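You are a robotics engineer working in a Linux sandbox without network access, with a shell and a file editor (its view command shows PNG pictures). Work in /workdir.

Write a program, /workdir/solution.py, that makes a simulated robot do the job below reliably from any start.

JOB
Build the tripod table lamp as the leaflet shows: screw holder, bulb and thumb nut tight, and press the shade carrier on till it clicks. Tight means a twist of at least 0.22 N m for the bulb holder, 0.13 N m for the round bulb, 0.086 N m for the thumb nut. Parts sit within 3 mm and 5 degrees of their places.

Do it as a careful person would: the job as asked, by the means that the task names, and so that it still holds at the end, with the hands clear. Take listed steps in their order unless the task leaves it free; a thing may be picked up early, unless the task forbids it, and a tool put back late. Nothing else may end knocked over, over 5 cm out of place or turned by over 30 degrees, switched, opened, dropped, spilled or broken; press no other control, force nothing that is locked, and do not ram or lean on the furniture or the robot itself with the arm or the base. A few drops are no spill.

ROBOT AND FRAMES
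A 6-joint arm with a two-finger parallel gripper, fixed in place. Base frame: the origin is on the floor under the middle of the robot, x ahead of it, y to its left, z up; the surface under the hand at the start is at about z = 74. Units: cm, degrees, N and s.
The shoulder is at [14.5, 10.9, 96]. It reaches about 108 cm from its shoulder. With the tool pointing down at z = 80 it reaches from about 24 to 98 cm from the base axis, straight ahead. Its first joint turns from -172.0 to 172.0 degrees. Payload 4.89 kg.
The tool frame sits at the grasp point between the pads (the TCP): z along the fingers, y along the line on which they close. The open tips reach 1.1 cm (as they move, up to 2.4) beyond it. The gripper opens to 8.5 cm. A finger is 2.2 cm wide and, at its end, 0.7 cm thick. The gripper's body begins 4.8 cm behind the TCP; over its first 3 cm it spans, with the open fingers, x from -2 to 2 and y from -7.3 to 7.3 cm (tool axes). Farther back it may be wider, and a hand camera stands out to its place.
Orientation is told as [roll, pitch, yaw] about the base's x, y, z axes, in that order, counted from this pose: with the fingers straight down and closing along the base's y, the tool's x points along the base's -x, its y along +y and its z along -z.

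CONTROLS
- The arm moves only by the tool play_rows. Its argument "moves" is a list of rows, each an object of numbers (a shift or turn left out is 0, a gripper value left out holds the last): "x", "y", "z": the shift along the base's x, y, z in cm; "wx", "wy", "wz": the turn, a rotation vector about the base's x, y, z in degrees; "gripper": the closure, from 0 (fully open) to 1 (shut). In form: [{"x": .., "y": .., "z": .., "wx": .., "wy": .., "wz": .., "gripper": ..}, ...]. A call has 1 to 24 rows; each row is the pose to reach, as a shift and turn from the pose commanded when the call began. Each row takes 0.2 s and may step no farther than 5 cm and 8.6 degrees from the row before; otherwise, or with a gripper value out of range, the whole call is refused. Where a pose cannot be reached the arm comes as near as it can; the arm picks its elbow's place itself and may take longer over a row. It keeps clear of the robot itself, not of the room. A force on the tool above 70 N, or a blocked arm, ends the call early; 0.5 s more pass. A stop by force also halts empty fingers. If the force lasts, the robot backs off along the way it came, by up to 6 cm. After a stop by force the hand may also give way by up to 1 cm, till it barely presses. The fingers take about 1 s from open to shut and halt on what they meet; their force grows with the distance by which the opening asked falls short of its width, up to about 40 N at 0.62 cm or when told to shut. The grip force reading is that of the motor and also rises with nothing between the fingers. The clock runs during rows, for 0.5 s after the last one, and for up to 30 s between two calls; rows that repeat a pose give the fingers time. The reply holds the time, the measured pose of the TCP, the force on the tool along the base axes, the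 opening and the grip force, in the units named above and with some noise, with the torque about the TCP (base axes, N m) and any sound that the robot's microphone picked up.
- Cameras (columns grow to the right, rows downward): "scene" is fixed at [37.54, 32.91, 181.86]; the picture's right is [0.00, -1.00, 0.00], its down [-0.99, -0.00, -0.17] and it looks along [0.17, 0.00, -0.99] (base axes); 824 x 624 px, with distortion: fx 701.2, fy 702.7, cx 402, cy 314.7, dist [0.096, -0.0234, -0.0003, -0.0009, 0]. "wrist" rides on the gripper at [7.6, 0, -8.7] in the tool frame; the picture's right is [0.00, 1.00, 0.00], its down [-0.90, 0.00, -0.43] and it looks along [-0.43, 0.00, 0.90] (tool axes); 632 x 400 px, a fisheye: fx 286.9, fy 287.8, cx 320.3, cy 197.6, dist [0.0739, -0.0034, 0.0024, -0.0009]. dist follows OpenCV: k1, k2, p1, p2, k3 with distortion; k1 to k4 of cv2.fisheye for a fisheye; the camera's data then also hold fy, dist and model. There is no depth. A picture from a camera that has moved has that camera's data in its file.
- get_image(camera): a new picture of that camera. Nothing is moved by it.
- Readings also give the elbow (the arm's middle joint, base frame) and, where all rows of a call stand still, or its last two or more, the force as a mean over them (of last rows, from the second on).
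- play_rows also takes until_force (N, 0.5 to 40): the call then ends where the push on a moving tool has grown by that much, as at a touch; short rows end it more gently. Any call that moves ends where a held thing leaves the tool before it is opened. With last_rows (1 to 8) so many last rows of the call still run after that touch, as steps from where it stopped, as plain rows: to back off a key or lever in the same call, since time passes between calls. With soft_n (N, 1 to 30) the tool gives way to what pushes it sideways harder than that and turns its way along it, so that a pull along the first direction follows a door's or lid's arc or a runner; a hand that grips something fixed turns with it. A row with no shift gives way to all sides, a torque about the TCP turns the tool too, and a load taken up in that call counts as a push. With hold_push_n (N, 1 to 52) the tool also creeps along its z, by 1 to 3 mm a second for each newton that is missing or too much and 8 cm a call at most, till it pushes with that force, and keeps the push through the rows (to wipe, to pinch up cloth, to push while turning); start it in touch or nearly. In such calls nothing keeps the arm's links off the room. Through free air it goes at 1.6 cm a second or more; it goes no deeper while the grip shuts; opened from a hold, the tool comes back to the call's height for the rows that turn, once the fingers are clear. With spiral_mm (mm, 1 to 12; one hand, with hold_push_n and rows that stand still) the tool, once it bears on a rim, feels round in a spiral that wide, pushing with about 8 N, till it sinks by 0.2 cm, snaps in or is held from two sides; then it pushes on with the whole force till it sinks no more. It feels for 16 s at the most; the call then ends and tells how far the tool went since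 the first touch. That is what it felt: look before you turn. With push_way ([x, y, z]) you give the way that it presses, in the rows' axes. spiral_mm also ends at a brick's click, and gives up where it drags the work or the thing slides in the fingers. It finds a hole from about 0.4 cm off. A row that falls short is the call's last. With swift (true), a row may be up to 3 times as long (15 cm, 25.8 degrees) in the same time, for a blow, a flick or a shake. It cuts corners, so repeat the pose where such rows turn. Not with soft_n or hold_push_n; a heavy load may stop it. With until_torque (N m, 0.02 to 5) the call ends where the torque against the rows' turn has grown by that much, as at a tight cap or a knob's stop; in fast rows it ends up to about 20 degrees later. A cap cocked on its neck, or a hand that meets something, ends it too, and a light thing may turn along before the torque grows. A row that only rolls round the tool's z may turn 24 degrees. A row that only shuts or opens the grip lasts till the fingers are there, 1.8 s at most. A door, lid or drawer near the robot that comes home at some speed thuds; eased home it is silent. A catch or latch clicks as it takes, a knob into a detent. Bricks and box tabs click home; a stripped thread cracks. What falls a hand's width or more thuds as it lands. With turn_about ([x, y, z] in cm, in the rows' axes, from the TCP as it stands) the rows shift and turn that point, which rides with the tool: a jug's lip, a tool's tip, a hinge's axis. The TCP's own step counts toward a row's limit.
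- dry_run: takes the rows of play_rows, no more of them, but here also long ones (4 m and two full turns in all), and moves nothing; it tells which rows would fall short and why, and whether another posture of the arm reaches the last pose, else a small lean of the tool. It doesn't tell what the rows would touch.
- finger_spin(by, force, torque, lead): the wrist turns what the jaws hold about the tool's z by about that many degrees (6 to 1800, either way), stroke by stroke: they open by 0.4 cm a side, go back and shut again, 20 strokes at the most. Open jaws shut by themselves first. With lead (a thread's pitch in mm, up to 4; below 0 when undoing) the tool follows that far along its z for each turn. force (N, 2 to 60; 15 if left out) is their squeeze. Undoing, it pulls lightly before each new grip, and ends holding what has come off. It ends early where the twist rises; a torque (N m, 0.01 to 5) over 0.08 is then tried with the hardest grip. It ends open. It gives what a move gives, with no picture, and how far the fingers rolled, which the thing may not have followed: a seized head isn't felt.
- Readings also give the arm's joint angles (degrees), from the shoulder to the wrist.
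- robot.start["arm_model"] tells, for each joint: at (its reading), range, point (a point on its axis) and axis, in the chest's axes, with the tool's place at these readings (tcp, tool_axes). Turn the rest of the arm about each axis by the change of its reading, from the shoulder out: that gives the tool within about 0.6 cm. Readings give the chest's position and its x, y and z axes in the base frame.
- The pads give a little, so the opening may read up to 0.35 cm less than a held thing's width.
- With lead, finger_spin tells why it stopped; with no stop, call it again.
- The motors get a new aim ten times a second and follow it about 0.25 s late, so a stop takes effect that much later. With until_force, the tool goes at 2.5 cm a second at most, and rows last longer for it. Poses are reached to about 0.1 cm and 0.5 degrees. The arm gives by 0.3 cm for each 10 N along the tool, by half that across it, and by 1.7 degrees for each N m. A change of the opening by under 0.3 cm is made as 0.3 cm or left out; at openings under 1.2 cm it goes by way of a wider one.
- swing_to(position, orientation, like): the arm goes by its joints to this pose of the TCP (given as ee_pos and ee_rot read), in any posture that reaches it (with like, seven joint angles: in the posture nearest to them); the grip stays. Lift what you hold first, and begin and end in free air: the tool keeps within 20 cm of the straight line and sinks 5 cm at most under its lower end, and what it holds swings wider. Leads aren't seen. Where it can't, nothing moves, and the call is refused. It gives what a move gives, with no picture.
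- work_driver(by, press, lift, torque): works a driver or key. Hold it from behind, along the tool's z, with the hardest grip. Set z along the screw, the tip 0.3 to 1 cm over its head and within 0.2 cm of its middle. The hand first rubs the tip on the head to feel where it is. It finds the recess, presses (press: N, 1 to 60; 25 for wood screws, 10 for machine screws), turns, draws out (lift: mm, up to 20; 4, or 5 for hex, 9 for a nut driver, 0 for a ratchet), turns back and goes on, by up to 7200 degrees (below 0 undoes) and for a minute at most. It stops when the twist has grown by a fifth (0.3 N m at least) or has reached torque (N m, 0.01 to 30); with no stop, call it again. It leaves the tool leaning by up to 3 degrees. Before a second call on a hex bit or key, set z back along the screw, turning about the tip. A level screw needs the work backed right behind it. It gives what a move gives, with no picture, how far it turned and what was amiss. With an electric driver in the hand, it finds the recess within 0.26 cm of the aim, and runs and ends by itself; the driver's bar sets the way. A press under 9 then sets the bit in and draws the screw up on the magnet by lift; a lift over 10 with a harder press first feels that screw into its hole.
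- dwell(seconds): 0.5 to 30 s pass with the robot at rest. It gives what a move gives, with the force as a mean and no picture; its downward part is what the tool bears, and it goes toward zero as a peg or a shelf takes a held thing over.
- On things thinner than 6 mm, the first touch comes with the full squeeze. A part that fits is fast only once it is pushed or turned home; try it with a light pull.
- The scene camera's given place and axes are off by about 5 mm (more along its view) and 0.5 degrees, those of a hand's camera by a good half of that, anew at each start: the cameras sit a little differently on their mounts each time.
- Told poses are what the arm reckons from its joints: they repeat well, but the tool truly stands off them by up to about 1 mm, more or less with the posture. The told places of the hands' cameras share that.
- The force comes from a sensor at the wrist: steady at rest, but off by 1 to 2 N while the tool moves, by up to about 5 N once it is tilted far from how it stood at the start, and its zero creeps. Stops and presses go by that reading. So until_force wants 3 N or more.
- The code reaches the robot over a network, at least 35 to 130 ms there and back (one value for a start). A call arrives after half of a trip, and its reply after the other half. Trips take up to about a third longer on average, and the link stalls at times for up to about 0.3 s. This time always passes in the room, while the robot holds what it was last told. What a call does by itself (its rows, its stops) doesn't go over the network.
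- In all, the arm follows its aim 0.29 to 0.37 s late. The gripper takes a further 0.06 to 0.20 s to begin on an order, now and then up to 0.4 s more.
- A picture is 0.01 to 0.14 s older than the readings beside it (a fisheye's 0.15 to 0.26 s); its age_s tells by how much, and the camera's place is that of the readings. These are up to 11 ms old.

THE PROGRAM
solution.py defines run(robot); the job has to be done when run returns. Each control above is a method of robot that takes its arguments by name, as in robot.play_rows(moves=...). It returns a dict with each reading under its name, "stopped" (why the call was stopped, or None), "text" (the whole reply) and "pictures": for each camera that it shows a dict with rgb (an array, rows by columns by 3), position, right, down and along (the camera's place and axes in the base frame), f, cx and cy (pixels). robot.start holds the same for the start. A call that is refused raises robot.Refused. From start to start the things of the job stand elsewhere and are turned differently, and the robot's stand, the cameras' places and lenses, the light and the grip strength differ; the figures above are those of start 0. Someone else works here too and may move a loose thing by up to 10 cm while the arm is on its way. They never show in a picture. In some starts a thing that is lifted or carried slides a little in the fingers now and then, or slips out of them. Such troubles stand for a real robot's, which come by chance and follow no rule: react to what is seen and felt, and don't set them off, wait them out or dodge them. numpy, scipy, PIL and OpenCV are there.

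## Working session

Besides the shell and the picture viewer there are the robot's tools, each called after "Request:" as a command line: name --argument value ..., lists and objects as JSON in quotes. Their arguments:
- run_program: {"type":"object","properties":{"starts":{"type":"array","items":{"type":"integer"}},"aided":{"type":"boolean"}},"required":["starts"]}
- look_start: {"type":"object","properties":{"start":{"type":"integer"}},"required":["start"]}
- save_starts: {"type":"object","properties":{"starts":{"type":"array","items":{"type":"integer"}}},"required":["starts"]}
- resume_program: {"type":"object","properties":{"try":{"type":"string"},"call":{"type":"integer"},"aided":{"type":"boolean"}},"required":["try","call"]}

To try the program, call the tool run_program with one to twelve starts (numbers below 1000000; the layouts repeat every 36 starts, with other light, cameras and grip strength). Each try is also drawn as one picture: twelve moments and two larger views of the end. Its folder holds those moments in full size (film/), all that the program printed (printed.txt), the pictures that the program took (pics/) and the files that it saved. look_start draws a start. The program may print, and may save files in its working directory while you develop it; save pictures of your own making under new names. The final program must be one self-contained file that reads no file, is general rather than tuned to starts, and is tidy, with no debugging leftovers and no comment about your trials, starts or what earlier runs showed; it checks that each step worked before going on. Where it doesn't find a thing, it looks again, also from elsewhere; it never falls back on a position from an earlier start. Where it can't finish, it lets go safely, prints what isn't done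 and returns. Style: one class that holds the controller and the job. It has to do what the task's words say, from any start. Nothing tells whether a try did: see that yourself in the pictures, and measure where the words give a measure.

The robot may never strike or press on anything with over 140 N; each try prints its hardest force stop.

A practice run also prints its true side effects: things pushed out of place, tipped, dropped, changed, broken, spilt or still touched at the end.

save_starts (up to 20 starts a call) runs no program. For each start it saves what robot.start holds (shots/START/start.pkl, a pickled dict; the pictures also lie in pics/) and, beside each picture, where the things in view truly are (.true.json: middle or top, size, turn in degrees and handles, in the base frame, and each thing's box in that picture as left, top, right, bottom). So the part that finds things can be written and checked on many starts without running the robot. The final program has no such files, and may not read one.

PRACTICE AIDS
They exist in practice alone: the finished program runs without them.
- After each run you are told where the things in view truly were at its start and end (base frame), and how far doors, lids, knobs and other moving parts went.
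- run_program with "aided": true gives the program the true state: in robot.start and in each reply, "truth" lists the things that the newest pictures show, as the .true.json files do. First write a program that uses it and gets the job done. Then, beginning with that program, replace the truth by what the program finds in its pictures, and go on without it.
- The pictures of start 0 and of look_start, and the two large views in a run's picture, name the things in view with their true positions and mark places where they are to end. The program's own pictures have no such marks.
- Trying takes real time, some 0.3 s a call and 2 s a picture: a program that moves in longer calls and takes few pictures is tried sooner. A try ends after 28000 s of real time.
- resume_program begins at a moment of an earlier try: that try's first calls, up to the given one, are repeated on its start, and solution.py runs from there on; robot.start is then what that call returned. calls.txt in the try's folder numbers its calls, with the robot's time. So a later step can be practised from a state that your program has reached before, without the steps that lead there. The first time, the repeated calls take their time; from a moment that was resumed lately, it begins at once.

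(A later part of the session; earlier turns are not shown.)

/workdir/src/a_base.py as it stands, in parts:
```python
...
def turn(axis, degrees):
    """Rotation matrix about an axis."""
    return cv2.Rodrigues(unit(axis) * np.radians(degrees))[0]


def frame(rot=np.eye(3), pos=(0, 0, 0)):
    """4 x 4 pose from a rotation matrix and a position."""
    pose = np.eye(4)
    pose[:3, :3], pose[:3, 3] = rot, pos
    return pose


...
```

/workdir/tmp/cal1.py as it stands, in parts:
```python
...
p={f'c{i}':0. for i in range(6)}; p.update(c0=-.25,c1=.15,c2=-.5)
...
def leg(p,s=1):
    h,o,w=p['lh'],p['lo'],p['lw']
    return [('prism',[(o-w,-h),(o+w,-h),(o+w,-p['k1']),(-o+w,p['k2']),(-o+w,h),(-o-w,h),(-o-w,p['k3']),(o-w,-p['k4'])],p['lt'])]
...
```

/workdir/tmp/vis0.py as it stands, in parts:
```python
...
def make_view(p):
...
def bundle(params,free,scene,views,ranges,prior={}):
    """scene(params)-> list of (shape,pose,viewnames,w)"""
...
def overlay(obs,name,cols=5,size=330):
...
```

View /workdir/tmp/m.png

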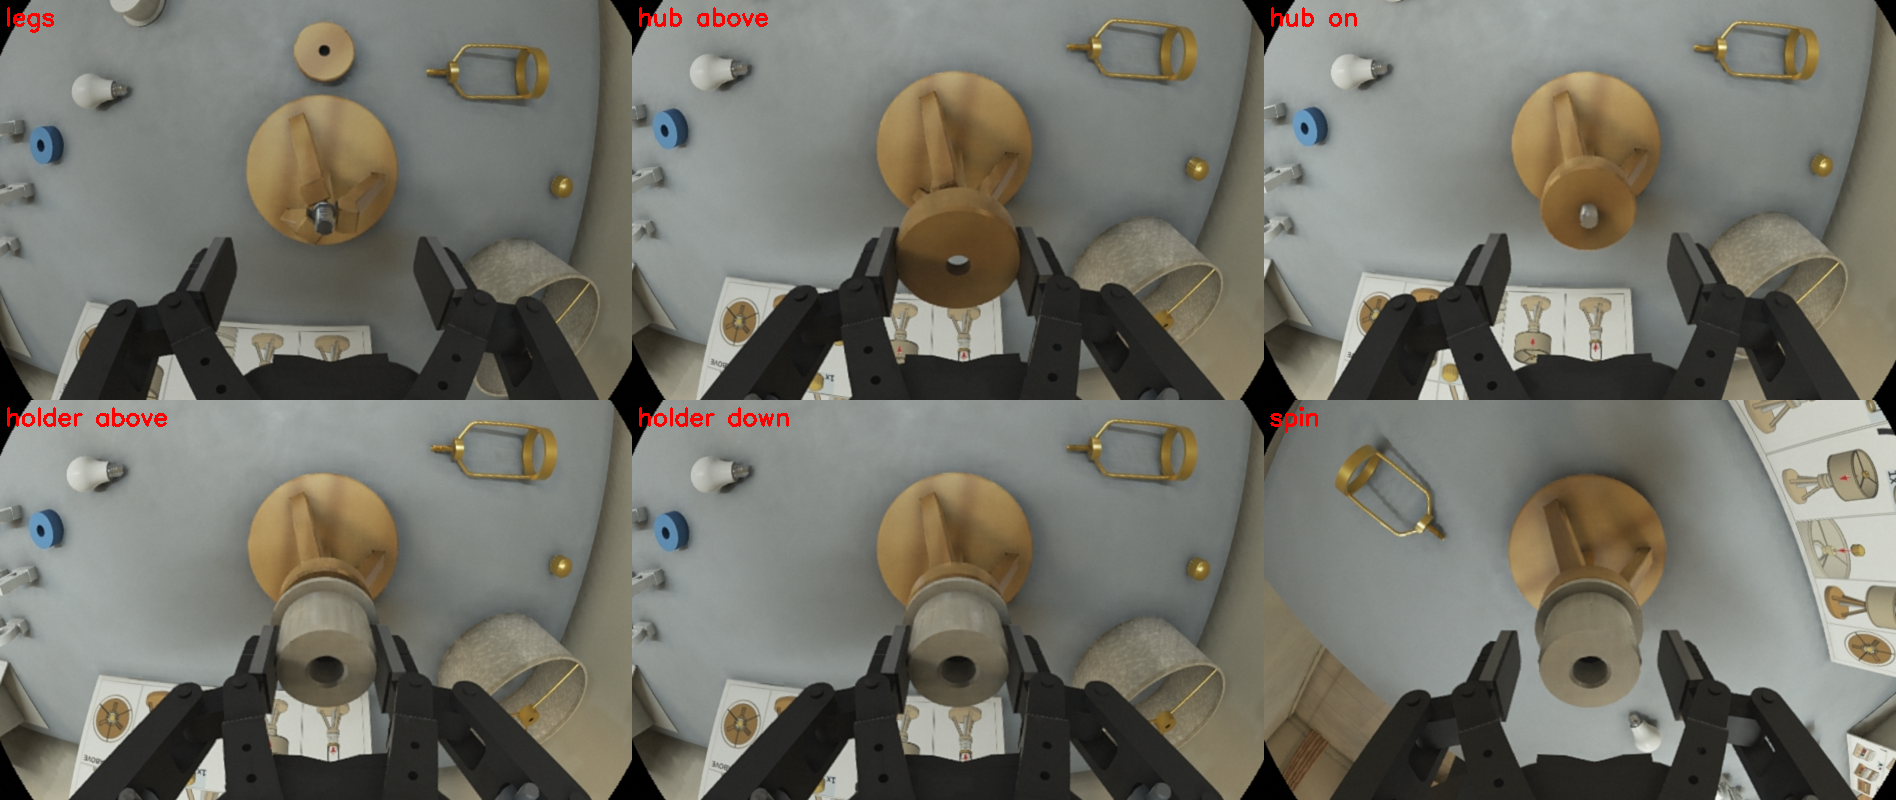

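```bash
cd /workdir
cat > tmp/cal2.py <<'E'
from vis0 import *
import cal1
V=cal1.V; p=pickle.load(open('tmp/p1.pkl','rb'))
for i,s in enumerate(pickle.load(open('runs/005_start0/shots.pkl','rb'))[:10]): s['name']=s['name']+'_%d'%i; V[s['name']]=make_view(s)
for i,s in enumerate(pickle.load(open('runs/008_start0/shots.pkl','rb'))[1:5]): s['name']=s['name']+'_%d'%i; V[s['name']]=make_view(s)
p.update(fa=-156.5,sr=5.4,sw=.75,sv=.75,fh=2.2,l2x=66.9,l2y=6.9,hh=2.01,rh=14.21,lt=.7,lz=.73)
def scene(p):
    h,r=p['fh'],p['fr']
    foot=[('lathe',[(r,0.1),(r,h-.1)],[(r-.03,h-.08)])]
    sock=[('loop',[turn(Z,a)@np.array([p['sr']+i*p['sw'],j*p['sv'],h]) for i,j in((1,1),(-1,1),(-1,-1),(1,-1))]) for a in(0,120,240)]
    fp=frame(turn(Z,p['fa']),[p['fx'],p['fy'],p['tz']]); F=['foot_%d'%i for i in range(6)]
    lp=lambda n:frame(turn(Z,p[n+'a'])@turn(X,-90),[p[n+'x'],p[n+'y'],74+p['lz']])
    return [(foot,fp,F[:3]+['leg_6'],[.2,1]),(sock,fp,F+['leg_6','pre_7'],[1,0]),(cal1.leg(p),lp('l1'),F+['leg_6'],[.2,1]),(cal1.leg(p),lp('l2'),['end_%d'%i for i in range(4)]+['leg_6'],[.2,1])]
C=[f'c{i}' for i in range(6)]
obs=bundle(p,C+'fx fy fa fh fr sr sw sv l1x l1y l1a l2x l2y l2a lh lo lw lt lz k1 k2 k3 k4'.split(),scene,V,[5,4,3,3,2,2,2])
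o1=[obs[4],obs[7],obs[19],obs[20],obs[21]]
q=dict(p); q.update(bx=50.6,by=6.45,bz=75.5,ba=90.,bt=73.,gr=1.9,gz=1.45,z1=.3,r1=1.52,z2=-.6,r2=1.15,z3=-1.9,r3=.95,z4=-2.15,r4=.8,cr=.63,z5=-3.3,
 kx=49.5,ky=47.8,kz=75.8,ka=-84.,kt=101.,kr=20.,R=2.75,Ri=2.3,H=1.2,wr=2.5,wz=8.1,ww=.16,sr_=1.05,s0=9.3,s1=10.1,st=.28,se=12.,wi=1.,wj=9.5)
def scene2(p):
    g=[(p['gr']*np.cos(a),p['gz']+p['gr']*np.sin(a)) for a in np.radians(np.arange(-25,91,11.5))]
    prof=[(p['cr'],p['z5']),(p['cr'],p['z4']-.01),(p['r4'],p['z4']),(p['r3'],p['z3']),(p['r2'],p['z2']),(p['r1'],p['z1'])]+g
    bulb=[('lathe',prof,[(p['cr'],p['z5']),(p['r4'],p['z4'])])]
    bp=frame(turn(Z,p['ba']+180)@turn(Y,p['bt']),[p['bx'],p['by'],p['bz']])
    R,H=p['R'],p['H']
    car=[('lathe',[(R,0),(R,H)],[(R,0),(R,H),(p['Ri'],0),(p['Ri'],H)],p['Ri']),('lathe',[(p['sr_'],p['s0']),(p['sr_'],p['s1'])],[(p['sr_'],p['s0']),(p['sr_'],p['s1'])]),('lathe',[(p['st'],p['s1']),(p['st'],p['se'])],[(p['st']*.7,p['se'])])]
    for s in(1,-1): car+=[('wire',(s*p['wr'],0,H),(s*p['wr'],0,p['wz']),p['ww']),('wire',(s*p['wr'],0,p['wz']),(s*p['wi'],0,p['wj']),p['ww'])]
    kp=frame(turn(Z,p['ka'])@turn(Y,p['kt'])@turn(Z,90+p['kr']),[p['kx'],p['ky'],p['kz']])@frame(pos=[0,0,-6])
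    return [(bulb,bp,['bulb','bulb2','leg2','stand','stand2'],[1,.3]),(car,kp,['carr','carr2','carr3','hub','foot'],[.2,1])]
if __name__=='__main__':
  pose='bx by bz ba bt kx ky kz ka kt kr'.split()
  best=None
  q['kr']=float(sys.argv[1])
  bundle(q,pose,scene2,V,[10,8,8,6,6,5,5,4])
  obs=bundle(q,pose+'gr z1 r1 r2 r3 z4 r4 cr z5 R Ri H wr wz ww sr_ s0 s1 st se wj'.split(),scene2,V,[5,4,4,3,3,3,2,2,2])
  overlay(o1+obs,'tmp/m.png')
E
time python3 tmp/cal2.py 25
```

```text
n 2722 med 0.145
c0=-0.292(0.01) c1=0.137(0.01) c2=-0.773(0.01) c3=0.008(0.02) c4=0.304(0.03) c5=0.062(0.03) fx=66.257(0.00) fy=32.455(0.01) fa=-156.124(0.07) fh=2.345(0.01) fr=7.496(0.01) sr=5.398(0.01) sw=0.660(0.01) sv=0.759(0.01) l1x=68.326(0.02) l1y=17.435(0.01) l1a=-88.140(0.43) l2x=66.928(0.01) l2y=6.850(0.01) l2a=-89.344(0.43) lh=6.596(0.02) lo=1.978(0.04) lw=0.641(0.01) lt=0.656(0.01) lz=0.730(0.01) k1=4.915(0.04) k2=4.921(0.04) k3=4.931(0.04) k4=4.891(0.04)
n 1907 med 0.968
bx=50.548(0.01) by=6.483(0.01) bz=75.422(0.01) ba=85.657(0.25) bt=70.230(0.25) kx=49.467(0.00) ky=47.815(0.01) kz=75.707(0.01) ka=-85.072(0.06) kt=100.803(0.09) kr=-5.800(0.29)
n 1872 med 0.358
bx=50.554(0.01) by=6.551(0.01) bz=75.422(0.01) ba=85.882(0.24) bt=73.741(0.24) kx=49.473(0.00) ky=47.762(0.01) kz=75.756(0.01) ka=-85.102(0.06) kt=101.121(0.09) kr=-13.894(0.20) gr=1.966(0.01) z1=0.157(0.18) r1=1.490(0.09) r2=1.200(0.02) r3=1.036(0.02) z4=-1.827(0.71) r4=0.889(0.71) cr=0.441(0.02) z5=-3.177(0.03) R=2.680(0.01) Ri=2.336(0.01) H=1.171(0.01) wr=2.641(0.01) wz=7.888(0.03) ww=0.189(0.00) sr_=1.065(0.01) s0=8.952(0.02) s1=9.710(0.02) st=0.258(0.01) se=11.919(0.02) wj=9.267(0.03)
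real	0m9.205s
user	0m10.678s
sys	0m0.237s
```

View /workdir/tmp/m.png

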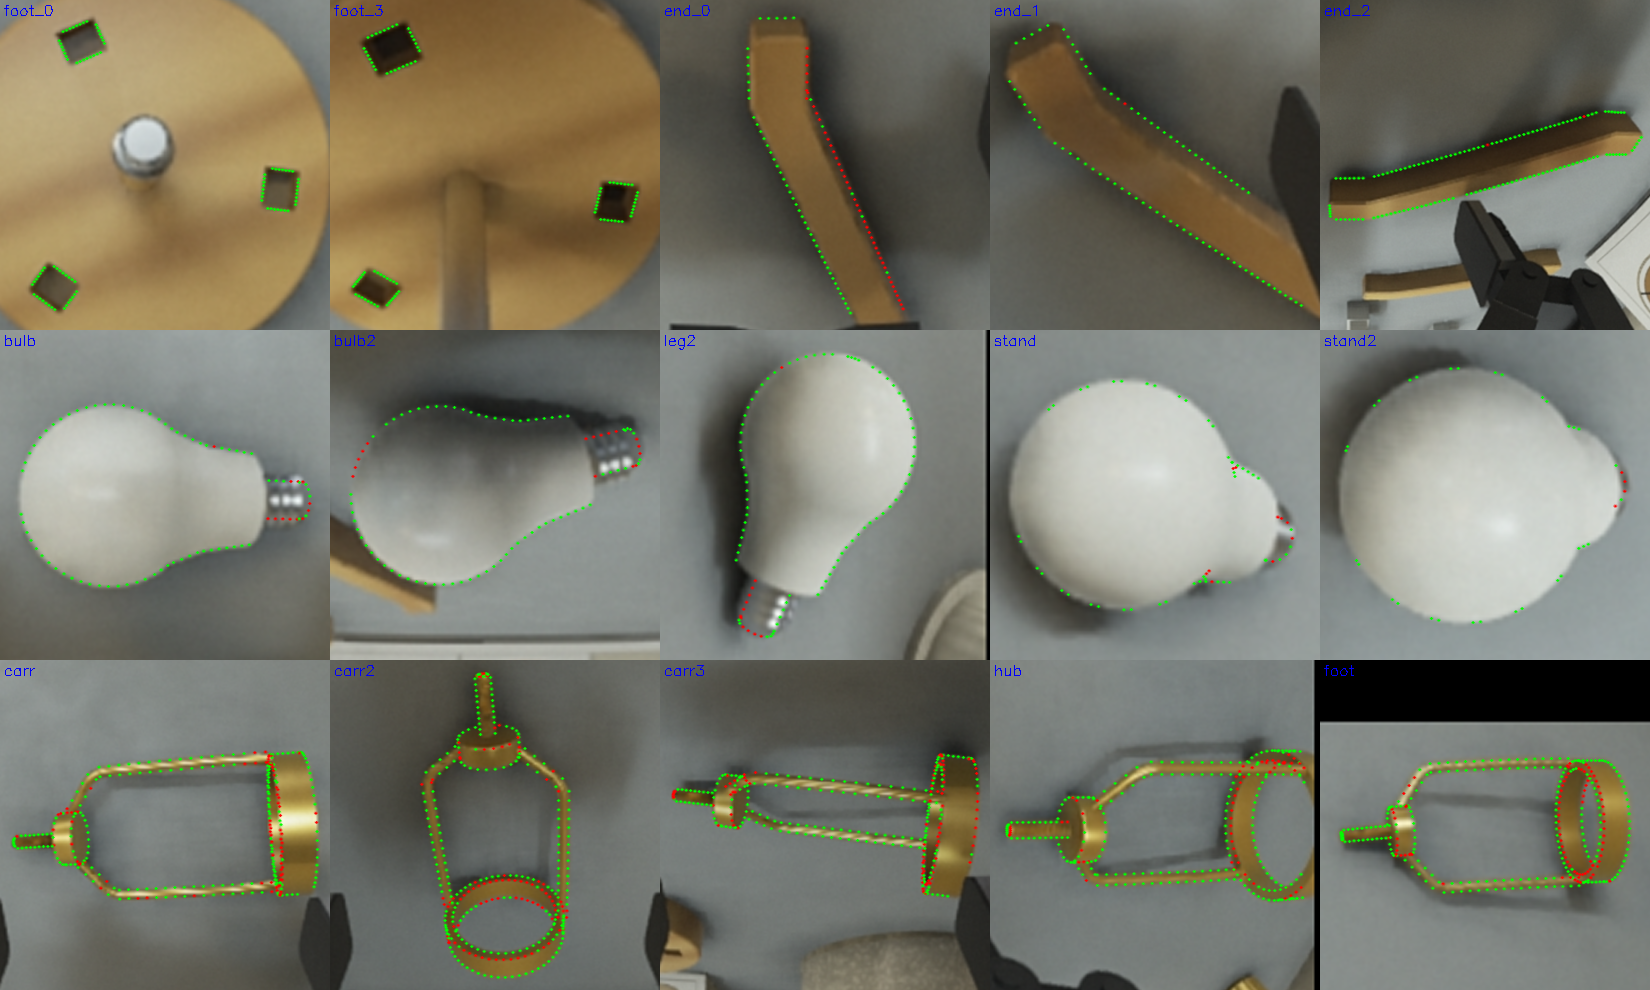

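```bash
cd /workdir && ls -la . src tmp runs && cat src/a_base.py src/d_arm.py
```

```text
.:
total 56
drwxr-xr-x  8 agent agent  4096 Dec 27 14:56 .
drwxr-xr-x 22 root  root   4096 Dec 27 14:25 ..
-rw-r--r--  1 agent agent   156 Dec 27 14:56 build.py
drwxr-xr-x  2 agent agent  4096 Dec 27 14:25 pics
drwxr-xr-x 10 agent agent  4096 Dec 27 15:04 runs
drwxr-xr-x 38 agent agent  4096 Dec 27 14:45 shots
-rw-r--r--  1 agent agent 12528 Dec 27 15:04 solution.py
drwxr-xr-x  2 agent agent  4096 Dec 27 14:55 src
drwxr-xr-x  3 agent agent  4096 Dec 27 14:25 start0
drwxr-xr-x  2 agent agent  4096 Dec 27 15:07 tmp

runs:
total 40
drwxr-xr-x 10 agent agent 4096 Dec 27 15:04 .
drwxr-xr-x  8 agent agent 4096 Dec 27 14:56 ..
drwxr-xr-x  3 agent agent 4096 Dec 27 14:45 003_start2
drwxr-xr-x  4 agent agent 4096 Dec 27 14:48 004_start0
drwxr-xr-x  4 agent agent 4096 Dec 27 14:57 005_start0
drwxr-xr-x  4 agent agent 4096 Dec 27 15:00 006_start0
drwxr-xr-x  4 agent agent 4096 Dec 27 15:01 007_start0
drwxr-xr-x  4 agent agent 4096 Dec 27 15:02 008_start0
drwxr-xr-x  4 agent agent 4096 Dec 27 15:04 009_start0
drwxr-xr-x  4 agent agent 4096 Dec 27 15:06 010_start0

src:
total 20
drwxr-xr-x 2 agent agent 4096 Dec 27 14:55 .
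drwxr-xr-x 8 agent agent 4096 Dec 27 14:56 ..
-rw-r--r-- 1 agent agent 2138 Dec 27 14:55 a_base.py
-rw-r--r-- 1 agent agent 5734 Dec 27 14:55 d_arm.py

tmp:
total 6168
drwxr-xr-x 2 agent agent    4096 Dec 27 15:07 .
drwxr-xr-x 8 agent agent    4096 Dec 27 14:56 ..
-rw-r--r-- 1 agent agent     375 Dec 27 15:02 a.py
-rw-r--r-- 1 agent agent     464 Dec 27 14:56 arm.pkl
-rw-r--r-- 1 agent agent    2934 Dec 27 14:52 cal1.py
-rw-r--r-- 1 agent agent    2862 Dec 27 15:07 cal2.py
-rw-r--r-- 1 agent agent    1556 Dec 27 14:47 lay.py
-rw-r--r-- 1 agent agent 1077828 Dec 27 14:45 leaf.png
-rw-r--r-- 1 agent agent 1496197 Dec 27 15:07 m.png
-rw-r--r-- 1 agent agent 3673419 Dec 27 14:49 m2.png
-rw-r--r-- 1 agent agent     359 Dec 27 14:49 mont.py
-rw-r--r-- 1 agent agent    1775 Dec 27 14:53 p1.pkl
-rw-r--r-- 1 agent agent     514 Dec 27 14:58 show.py
-rw-r--r-- 1 agent agent    1726 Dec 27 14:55 t_arm.py
-rw-r--r-- 1 agent agent    6740 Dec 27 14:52 vis0.py
-rw-r--r-- 1 agent agent    1226 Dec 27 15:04 x1.py
-rw-r--r-- 1 agent agent    3430 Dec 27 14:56 x_ctl.py
import functools
import itertools

import cv2
import numpy as np
from scipy import ndimage
from scipy.spatial.distance import cdist
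from scipy.spatial.transform import Rotation

X, Y, Z = np.eye(3)
TOOL_DOWN = np.diag([-1.0, 1.0, -1.0])


# ---------------------------------------------------------------- geometry

def unit(v):
    v = np.asarray(v, float)
    return v / np.maximum(np.linalg.norm(v, axis=-1, keepdims=True), 1e-12)


def turn(axis, degrees):
    """Rotation matrix about an axis."""
    return cv2.Rodrigues(unit(axis) * np.radians(degrees))[0]


def frame(rot=np.eye(3), pos=(0, 0, 0)):
    """4 x 4 pose from a rotation matrix and a position."""
    pose = np.eye(4)
    pose[:3, :3], pose[:3, 3] = rot, pos
    return pose


def inverse(pose):
    return frame(pose[:3, :3].T, -pose[:3, :3].T @ pose[:3, 3])


def apply(pose, points):
    return np.asarray(points, float) @ pose[:3, :3].T + pose[:3, 3]


def shifted(pose, by):
    return frame(pose[:3, :3], pose[:3, 3] + by)


def twist(six):
    """Pose from a shift in cm and a rotation vector in degrees."""
    return frame(cv2.Rodrigues(np.radians(np.asarray(six[3:], float)))[0], six[:3])


def difference(start, end):
    """Shift and rotation vector, along the base axes, that lead from one pose to another."""
    rot = Rotation.from_matrix(end[:3, :3] @ start[:3, :3].T)
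    return np.r_[end[:3, 3] - start[:3, 3], rot.as_rotvec(degrees=True)]


def moved(pose, six):
    return frame(twist(six)[:3, :3] @ pose[:3, :3], pose[:3, 3] + six[:3])


def heading(degrees):
    return np.array([np.cos(np.radians(degrees)), np.sin(np.radians(degrees)), 0.0])


def bearing(v):
    return np.degrees(np.arctan2(v[1], v[0]))


def angle(a, b):
    return np.degrees(np.arccos(np.clip(unit(a) @ unit(b), -1, 1)))


def wrap(degrees, period=360.0):
    return (degrees + period / 2) % period - period / 2


def spaced(a, b, step):
    """Evenly spaced points on a segment, its ends left out."""
    a, b = np.asarray(a, float), np.asarray(b, float)
    n = max(1, int(round(np.linalg.norm(b - a) / step)))
    return a + np.outer((np.arange(n) + 0.5) / n, b - a)


# ---------------------------------------------------------------- arm and clearance

def arm_layout(start):
    """Link lengths and joint ranges, read from the arm's own description."""
    model = start["arm_model"]
    point = np.array(model["point"]) + start["chest position"]
    tcp = np.array(model["tcp"]) + start["chest position"]
    side = heading(model["at"][0] + 90)
    flat = point - np.outer((point - point[0]) @ side, side)
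    return dict(
        base=point[0],
        upper=np.linalg.norm(flat[3] - flat[1]),
        fore=np.linalg.norm(flat[4] - flat[3]),
        link=np.linalg.norm(flat[6] - flat[5] + np.array(model["axis"][6]) * ((flat[5] - flat[6]) @ model["axis"][6])),
        hand=(tcp - point[5]) @ model["axis"][6],
        offset=(point[5] - point[0]) @ side,
        limits=np.delete(np.array(model["range"]), 2, axis=0))


def arm_chain(arm, q):
    """Tool pose at these joint angles, and the corner points of the arm."""
    out, side = heading(q[0]), heading(q[0] + 90)
    a, b, c, d = np.radians([q[1], q[1] + q[2], q[1] + q[2] - q[3], q[4]])
    elbow = arm["base"] + arm["upper"] * (np.sin(a) * out + np.cos(a) * Z)
    first = elbow + arm["fore"] * (np.sin(b) * out + np.cos(b) * Z)
    link = np.cos(c) * out - np.sin(c) * Z
    second = first + arm["offset"] * side
    third = second + arm["link"] * link
    z = np.cos(d) * side - np.sin(d) * (np.sin(c) * out + np.cos(c) * Z)
    x = turn(z, q[5]) @ -link
    tool = frame(np.column_stack([x, np.cross(z, x), z]), third + arm["hand"] * z)
    return tool, (elbow, first, second, third)


def arm_joints(arm, tool):
    """Joint angles for a tool pose, elbow up and well within all limits, or None."""
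    z = tool[:3, 2]
    third = tool[:3, 3] - arm["hand"] * z - arm["base"]
    radius = np.hypot(*third[:2])
    if radius < 1.7 * arm["offset"]:
        return None
    q1 = bearing(third) - np.degrees(np.arcsin(arm["offset"] / radius))
    out, side = heading(q1), heading(q1 + 90)
    pitch = np.arctan2(-z @ out, -z[2])
    link = np.cos(pitch) * out - np.sin(pitch) * Z
    first = third - arm["link"] * link
    reach, rise, a, b = first @ out, first[2], arm["upper"], arm["fore"]
    bend = (reach ** 2 + rise ** 2 - a * a - b * b) / (2 * a * b)
    if not np.cos(np.radians(160)) < bend < np.cos(np.radians(14)):
        return None
    q3 = np.arccos(bend)
    q2 = np.arctan2(reach, rise) - np.arctan2(b * np.sin(q3), a + b * bend)
    q6 = np.arctan2(np.cross(-link, tool[:3, 0]) @ z, -link @ tool[:3, 0])
    q = np.r_[q1, np.degrees([q2, q3, q2 + q3 - pitch, np.arccos(np.clip(z @ side, -1, 1)), q6])]
    inside = np.all(q > arm["limits"][:, 0] + 4) and np.all(q < arm["limits"][:, 1] - 4)
    return q if inside and 15 < q[4] < 165 else None


def finger_reach(gap):
    """How far the finger tips stand beyond the TCP at this opening."""
    return 1.1 + 5.75 * (np.sqrt(1 - ((gap / 2 - 0.57) / 5.75) ** 2) - 0.765)


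def beads(a, b, radius, step=None):
    """A row of spheres (x, y, z, radius) that covers a capsule."""
    n = int(np.ceil(np.linalg.norm(np.subtract(b, a)) / (step or radius))) + 1
    return np.c_[np.linspace(a, b, n), np.full(n, radius)]


@functools.lru_cache(maxsize=None)
def hand_spheres(gap):
    """Spheres that fill the hand, in the tool frame."""
    tip, half = finger_reach(gap), gap / 2
    swing = np.radians(40) - np.arcsin((half - 0.57) / 5.75)
    crank = (3.06 + 3.15 * np.cos(swing) + 0.38 * np.sin(swing), -8.35 + 3.15 * np.sin(swing) - 0.38 * np.cos(swing))
    knuckle, hinge = (half + 2.55, tip - 5.1), (half + 0.75, tip - 4.45)
    links = [((half + 0.38, tip - 0.33), (half + 0.38, tip - 3.75), 0.38, (-0.77, 0, 0.77)),
             ((half + 0.75, tip - 3.5), knuckle, 0.55, (-0.55, 0.55)),
             (knuckle, crank, 0.6, (-0.8, 0.8)),
             (crank, (3.06, -8.35), 0.7, (0,)),
             (hinge, (1.32, -7.75), 0.6, (-1.35, 0, 1.35))]
    rows = [beads((x, s * a[0], a[1]), (x, s * b[0], b[1]), radius, 0.7)
            for a, b, radius, offsets in links for x in offsets for s in (-1, 1)]
    rows += [beads((0, -1.8, -7.0), (0, 1.8, -7.0), 2.1), beads((0, 0, -10.5), (0, 0, -20), 4.1, 2),
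             beads((3, 0, -12), (6.5, 0, -10.7), 1.0), beads((8.2, 0, -10), (8.2, 0, -10), 2.3)]
    rows += [beads((x, y, -8.6), (x, y, -11.2), 1.2) for x in (-4.2, -5.5) for y in (-0.7, 0.7)]
    return np.vstack(rows)


def robot_spheres(arm, q, gap, load=None):
    """Spheres that fill the forearm, the wrist, the hand and its load, in the base frame."""
    tool, (elbow, first, second, third) = arm_chain(arm, q)
    hand = hand_spheres(round(gap, 1))
    hand = hand if load is None else np.vstack([hand, load])
    return np.vstack([np.c_[apply(tool, hand[:, :3]), hand[:, 3]],
                      beads(elbow, first, 5.0), beads(first - 0.15 * (second - first), second, 5.0, 3),
                      beads(second - 0.2 * (third - second), third, 4.7, 3),
                      beads(third - 2 * tool[:3, 2], third + 4 * tool[:3, 2], 4.7, 3)])


def distance(solid, points):
    """Signed distance of points from a solid: upright drums, a set of spheres or a convex block."""
    kind, data = solid
    if kind == "block":
        return (points @ data[:, :3].T - data[:, 3]).max(1)
    if kind == "spheres":
        return (cdist(points, data[:, :3]) - data[:, 3]).min(1)
    out = cdist(points[:, :2], data[:, :2]) - data[:, 2]
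    up = np.maximum(points[:, 2:] - data[:, 4], data[:, 3] - points[:, 2:])
    return (np.hypot(np.maximum(out, 0), np.maximum(up, 0)) + np.minimum(np.maximum(out, up), 0)).min(1)


def clearance(spheres, solids):
    return min([(distance(solid, spheres[:, :3]) - spheres[:, 3]).min() for solid in solids], default=np.inf)
```

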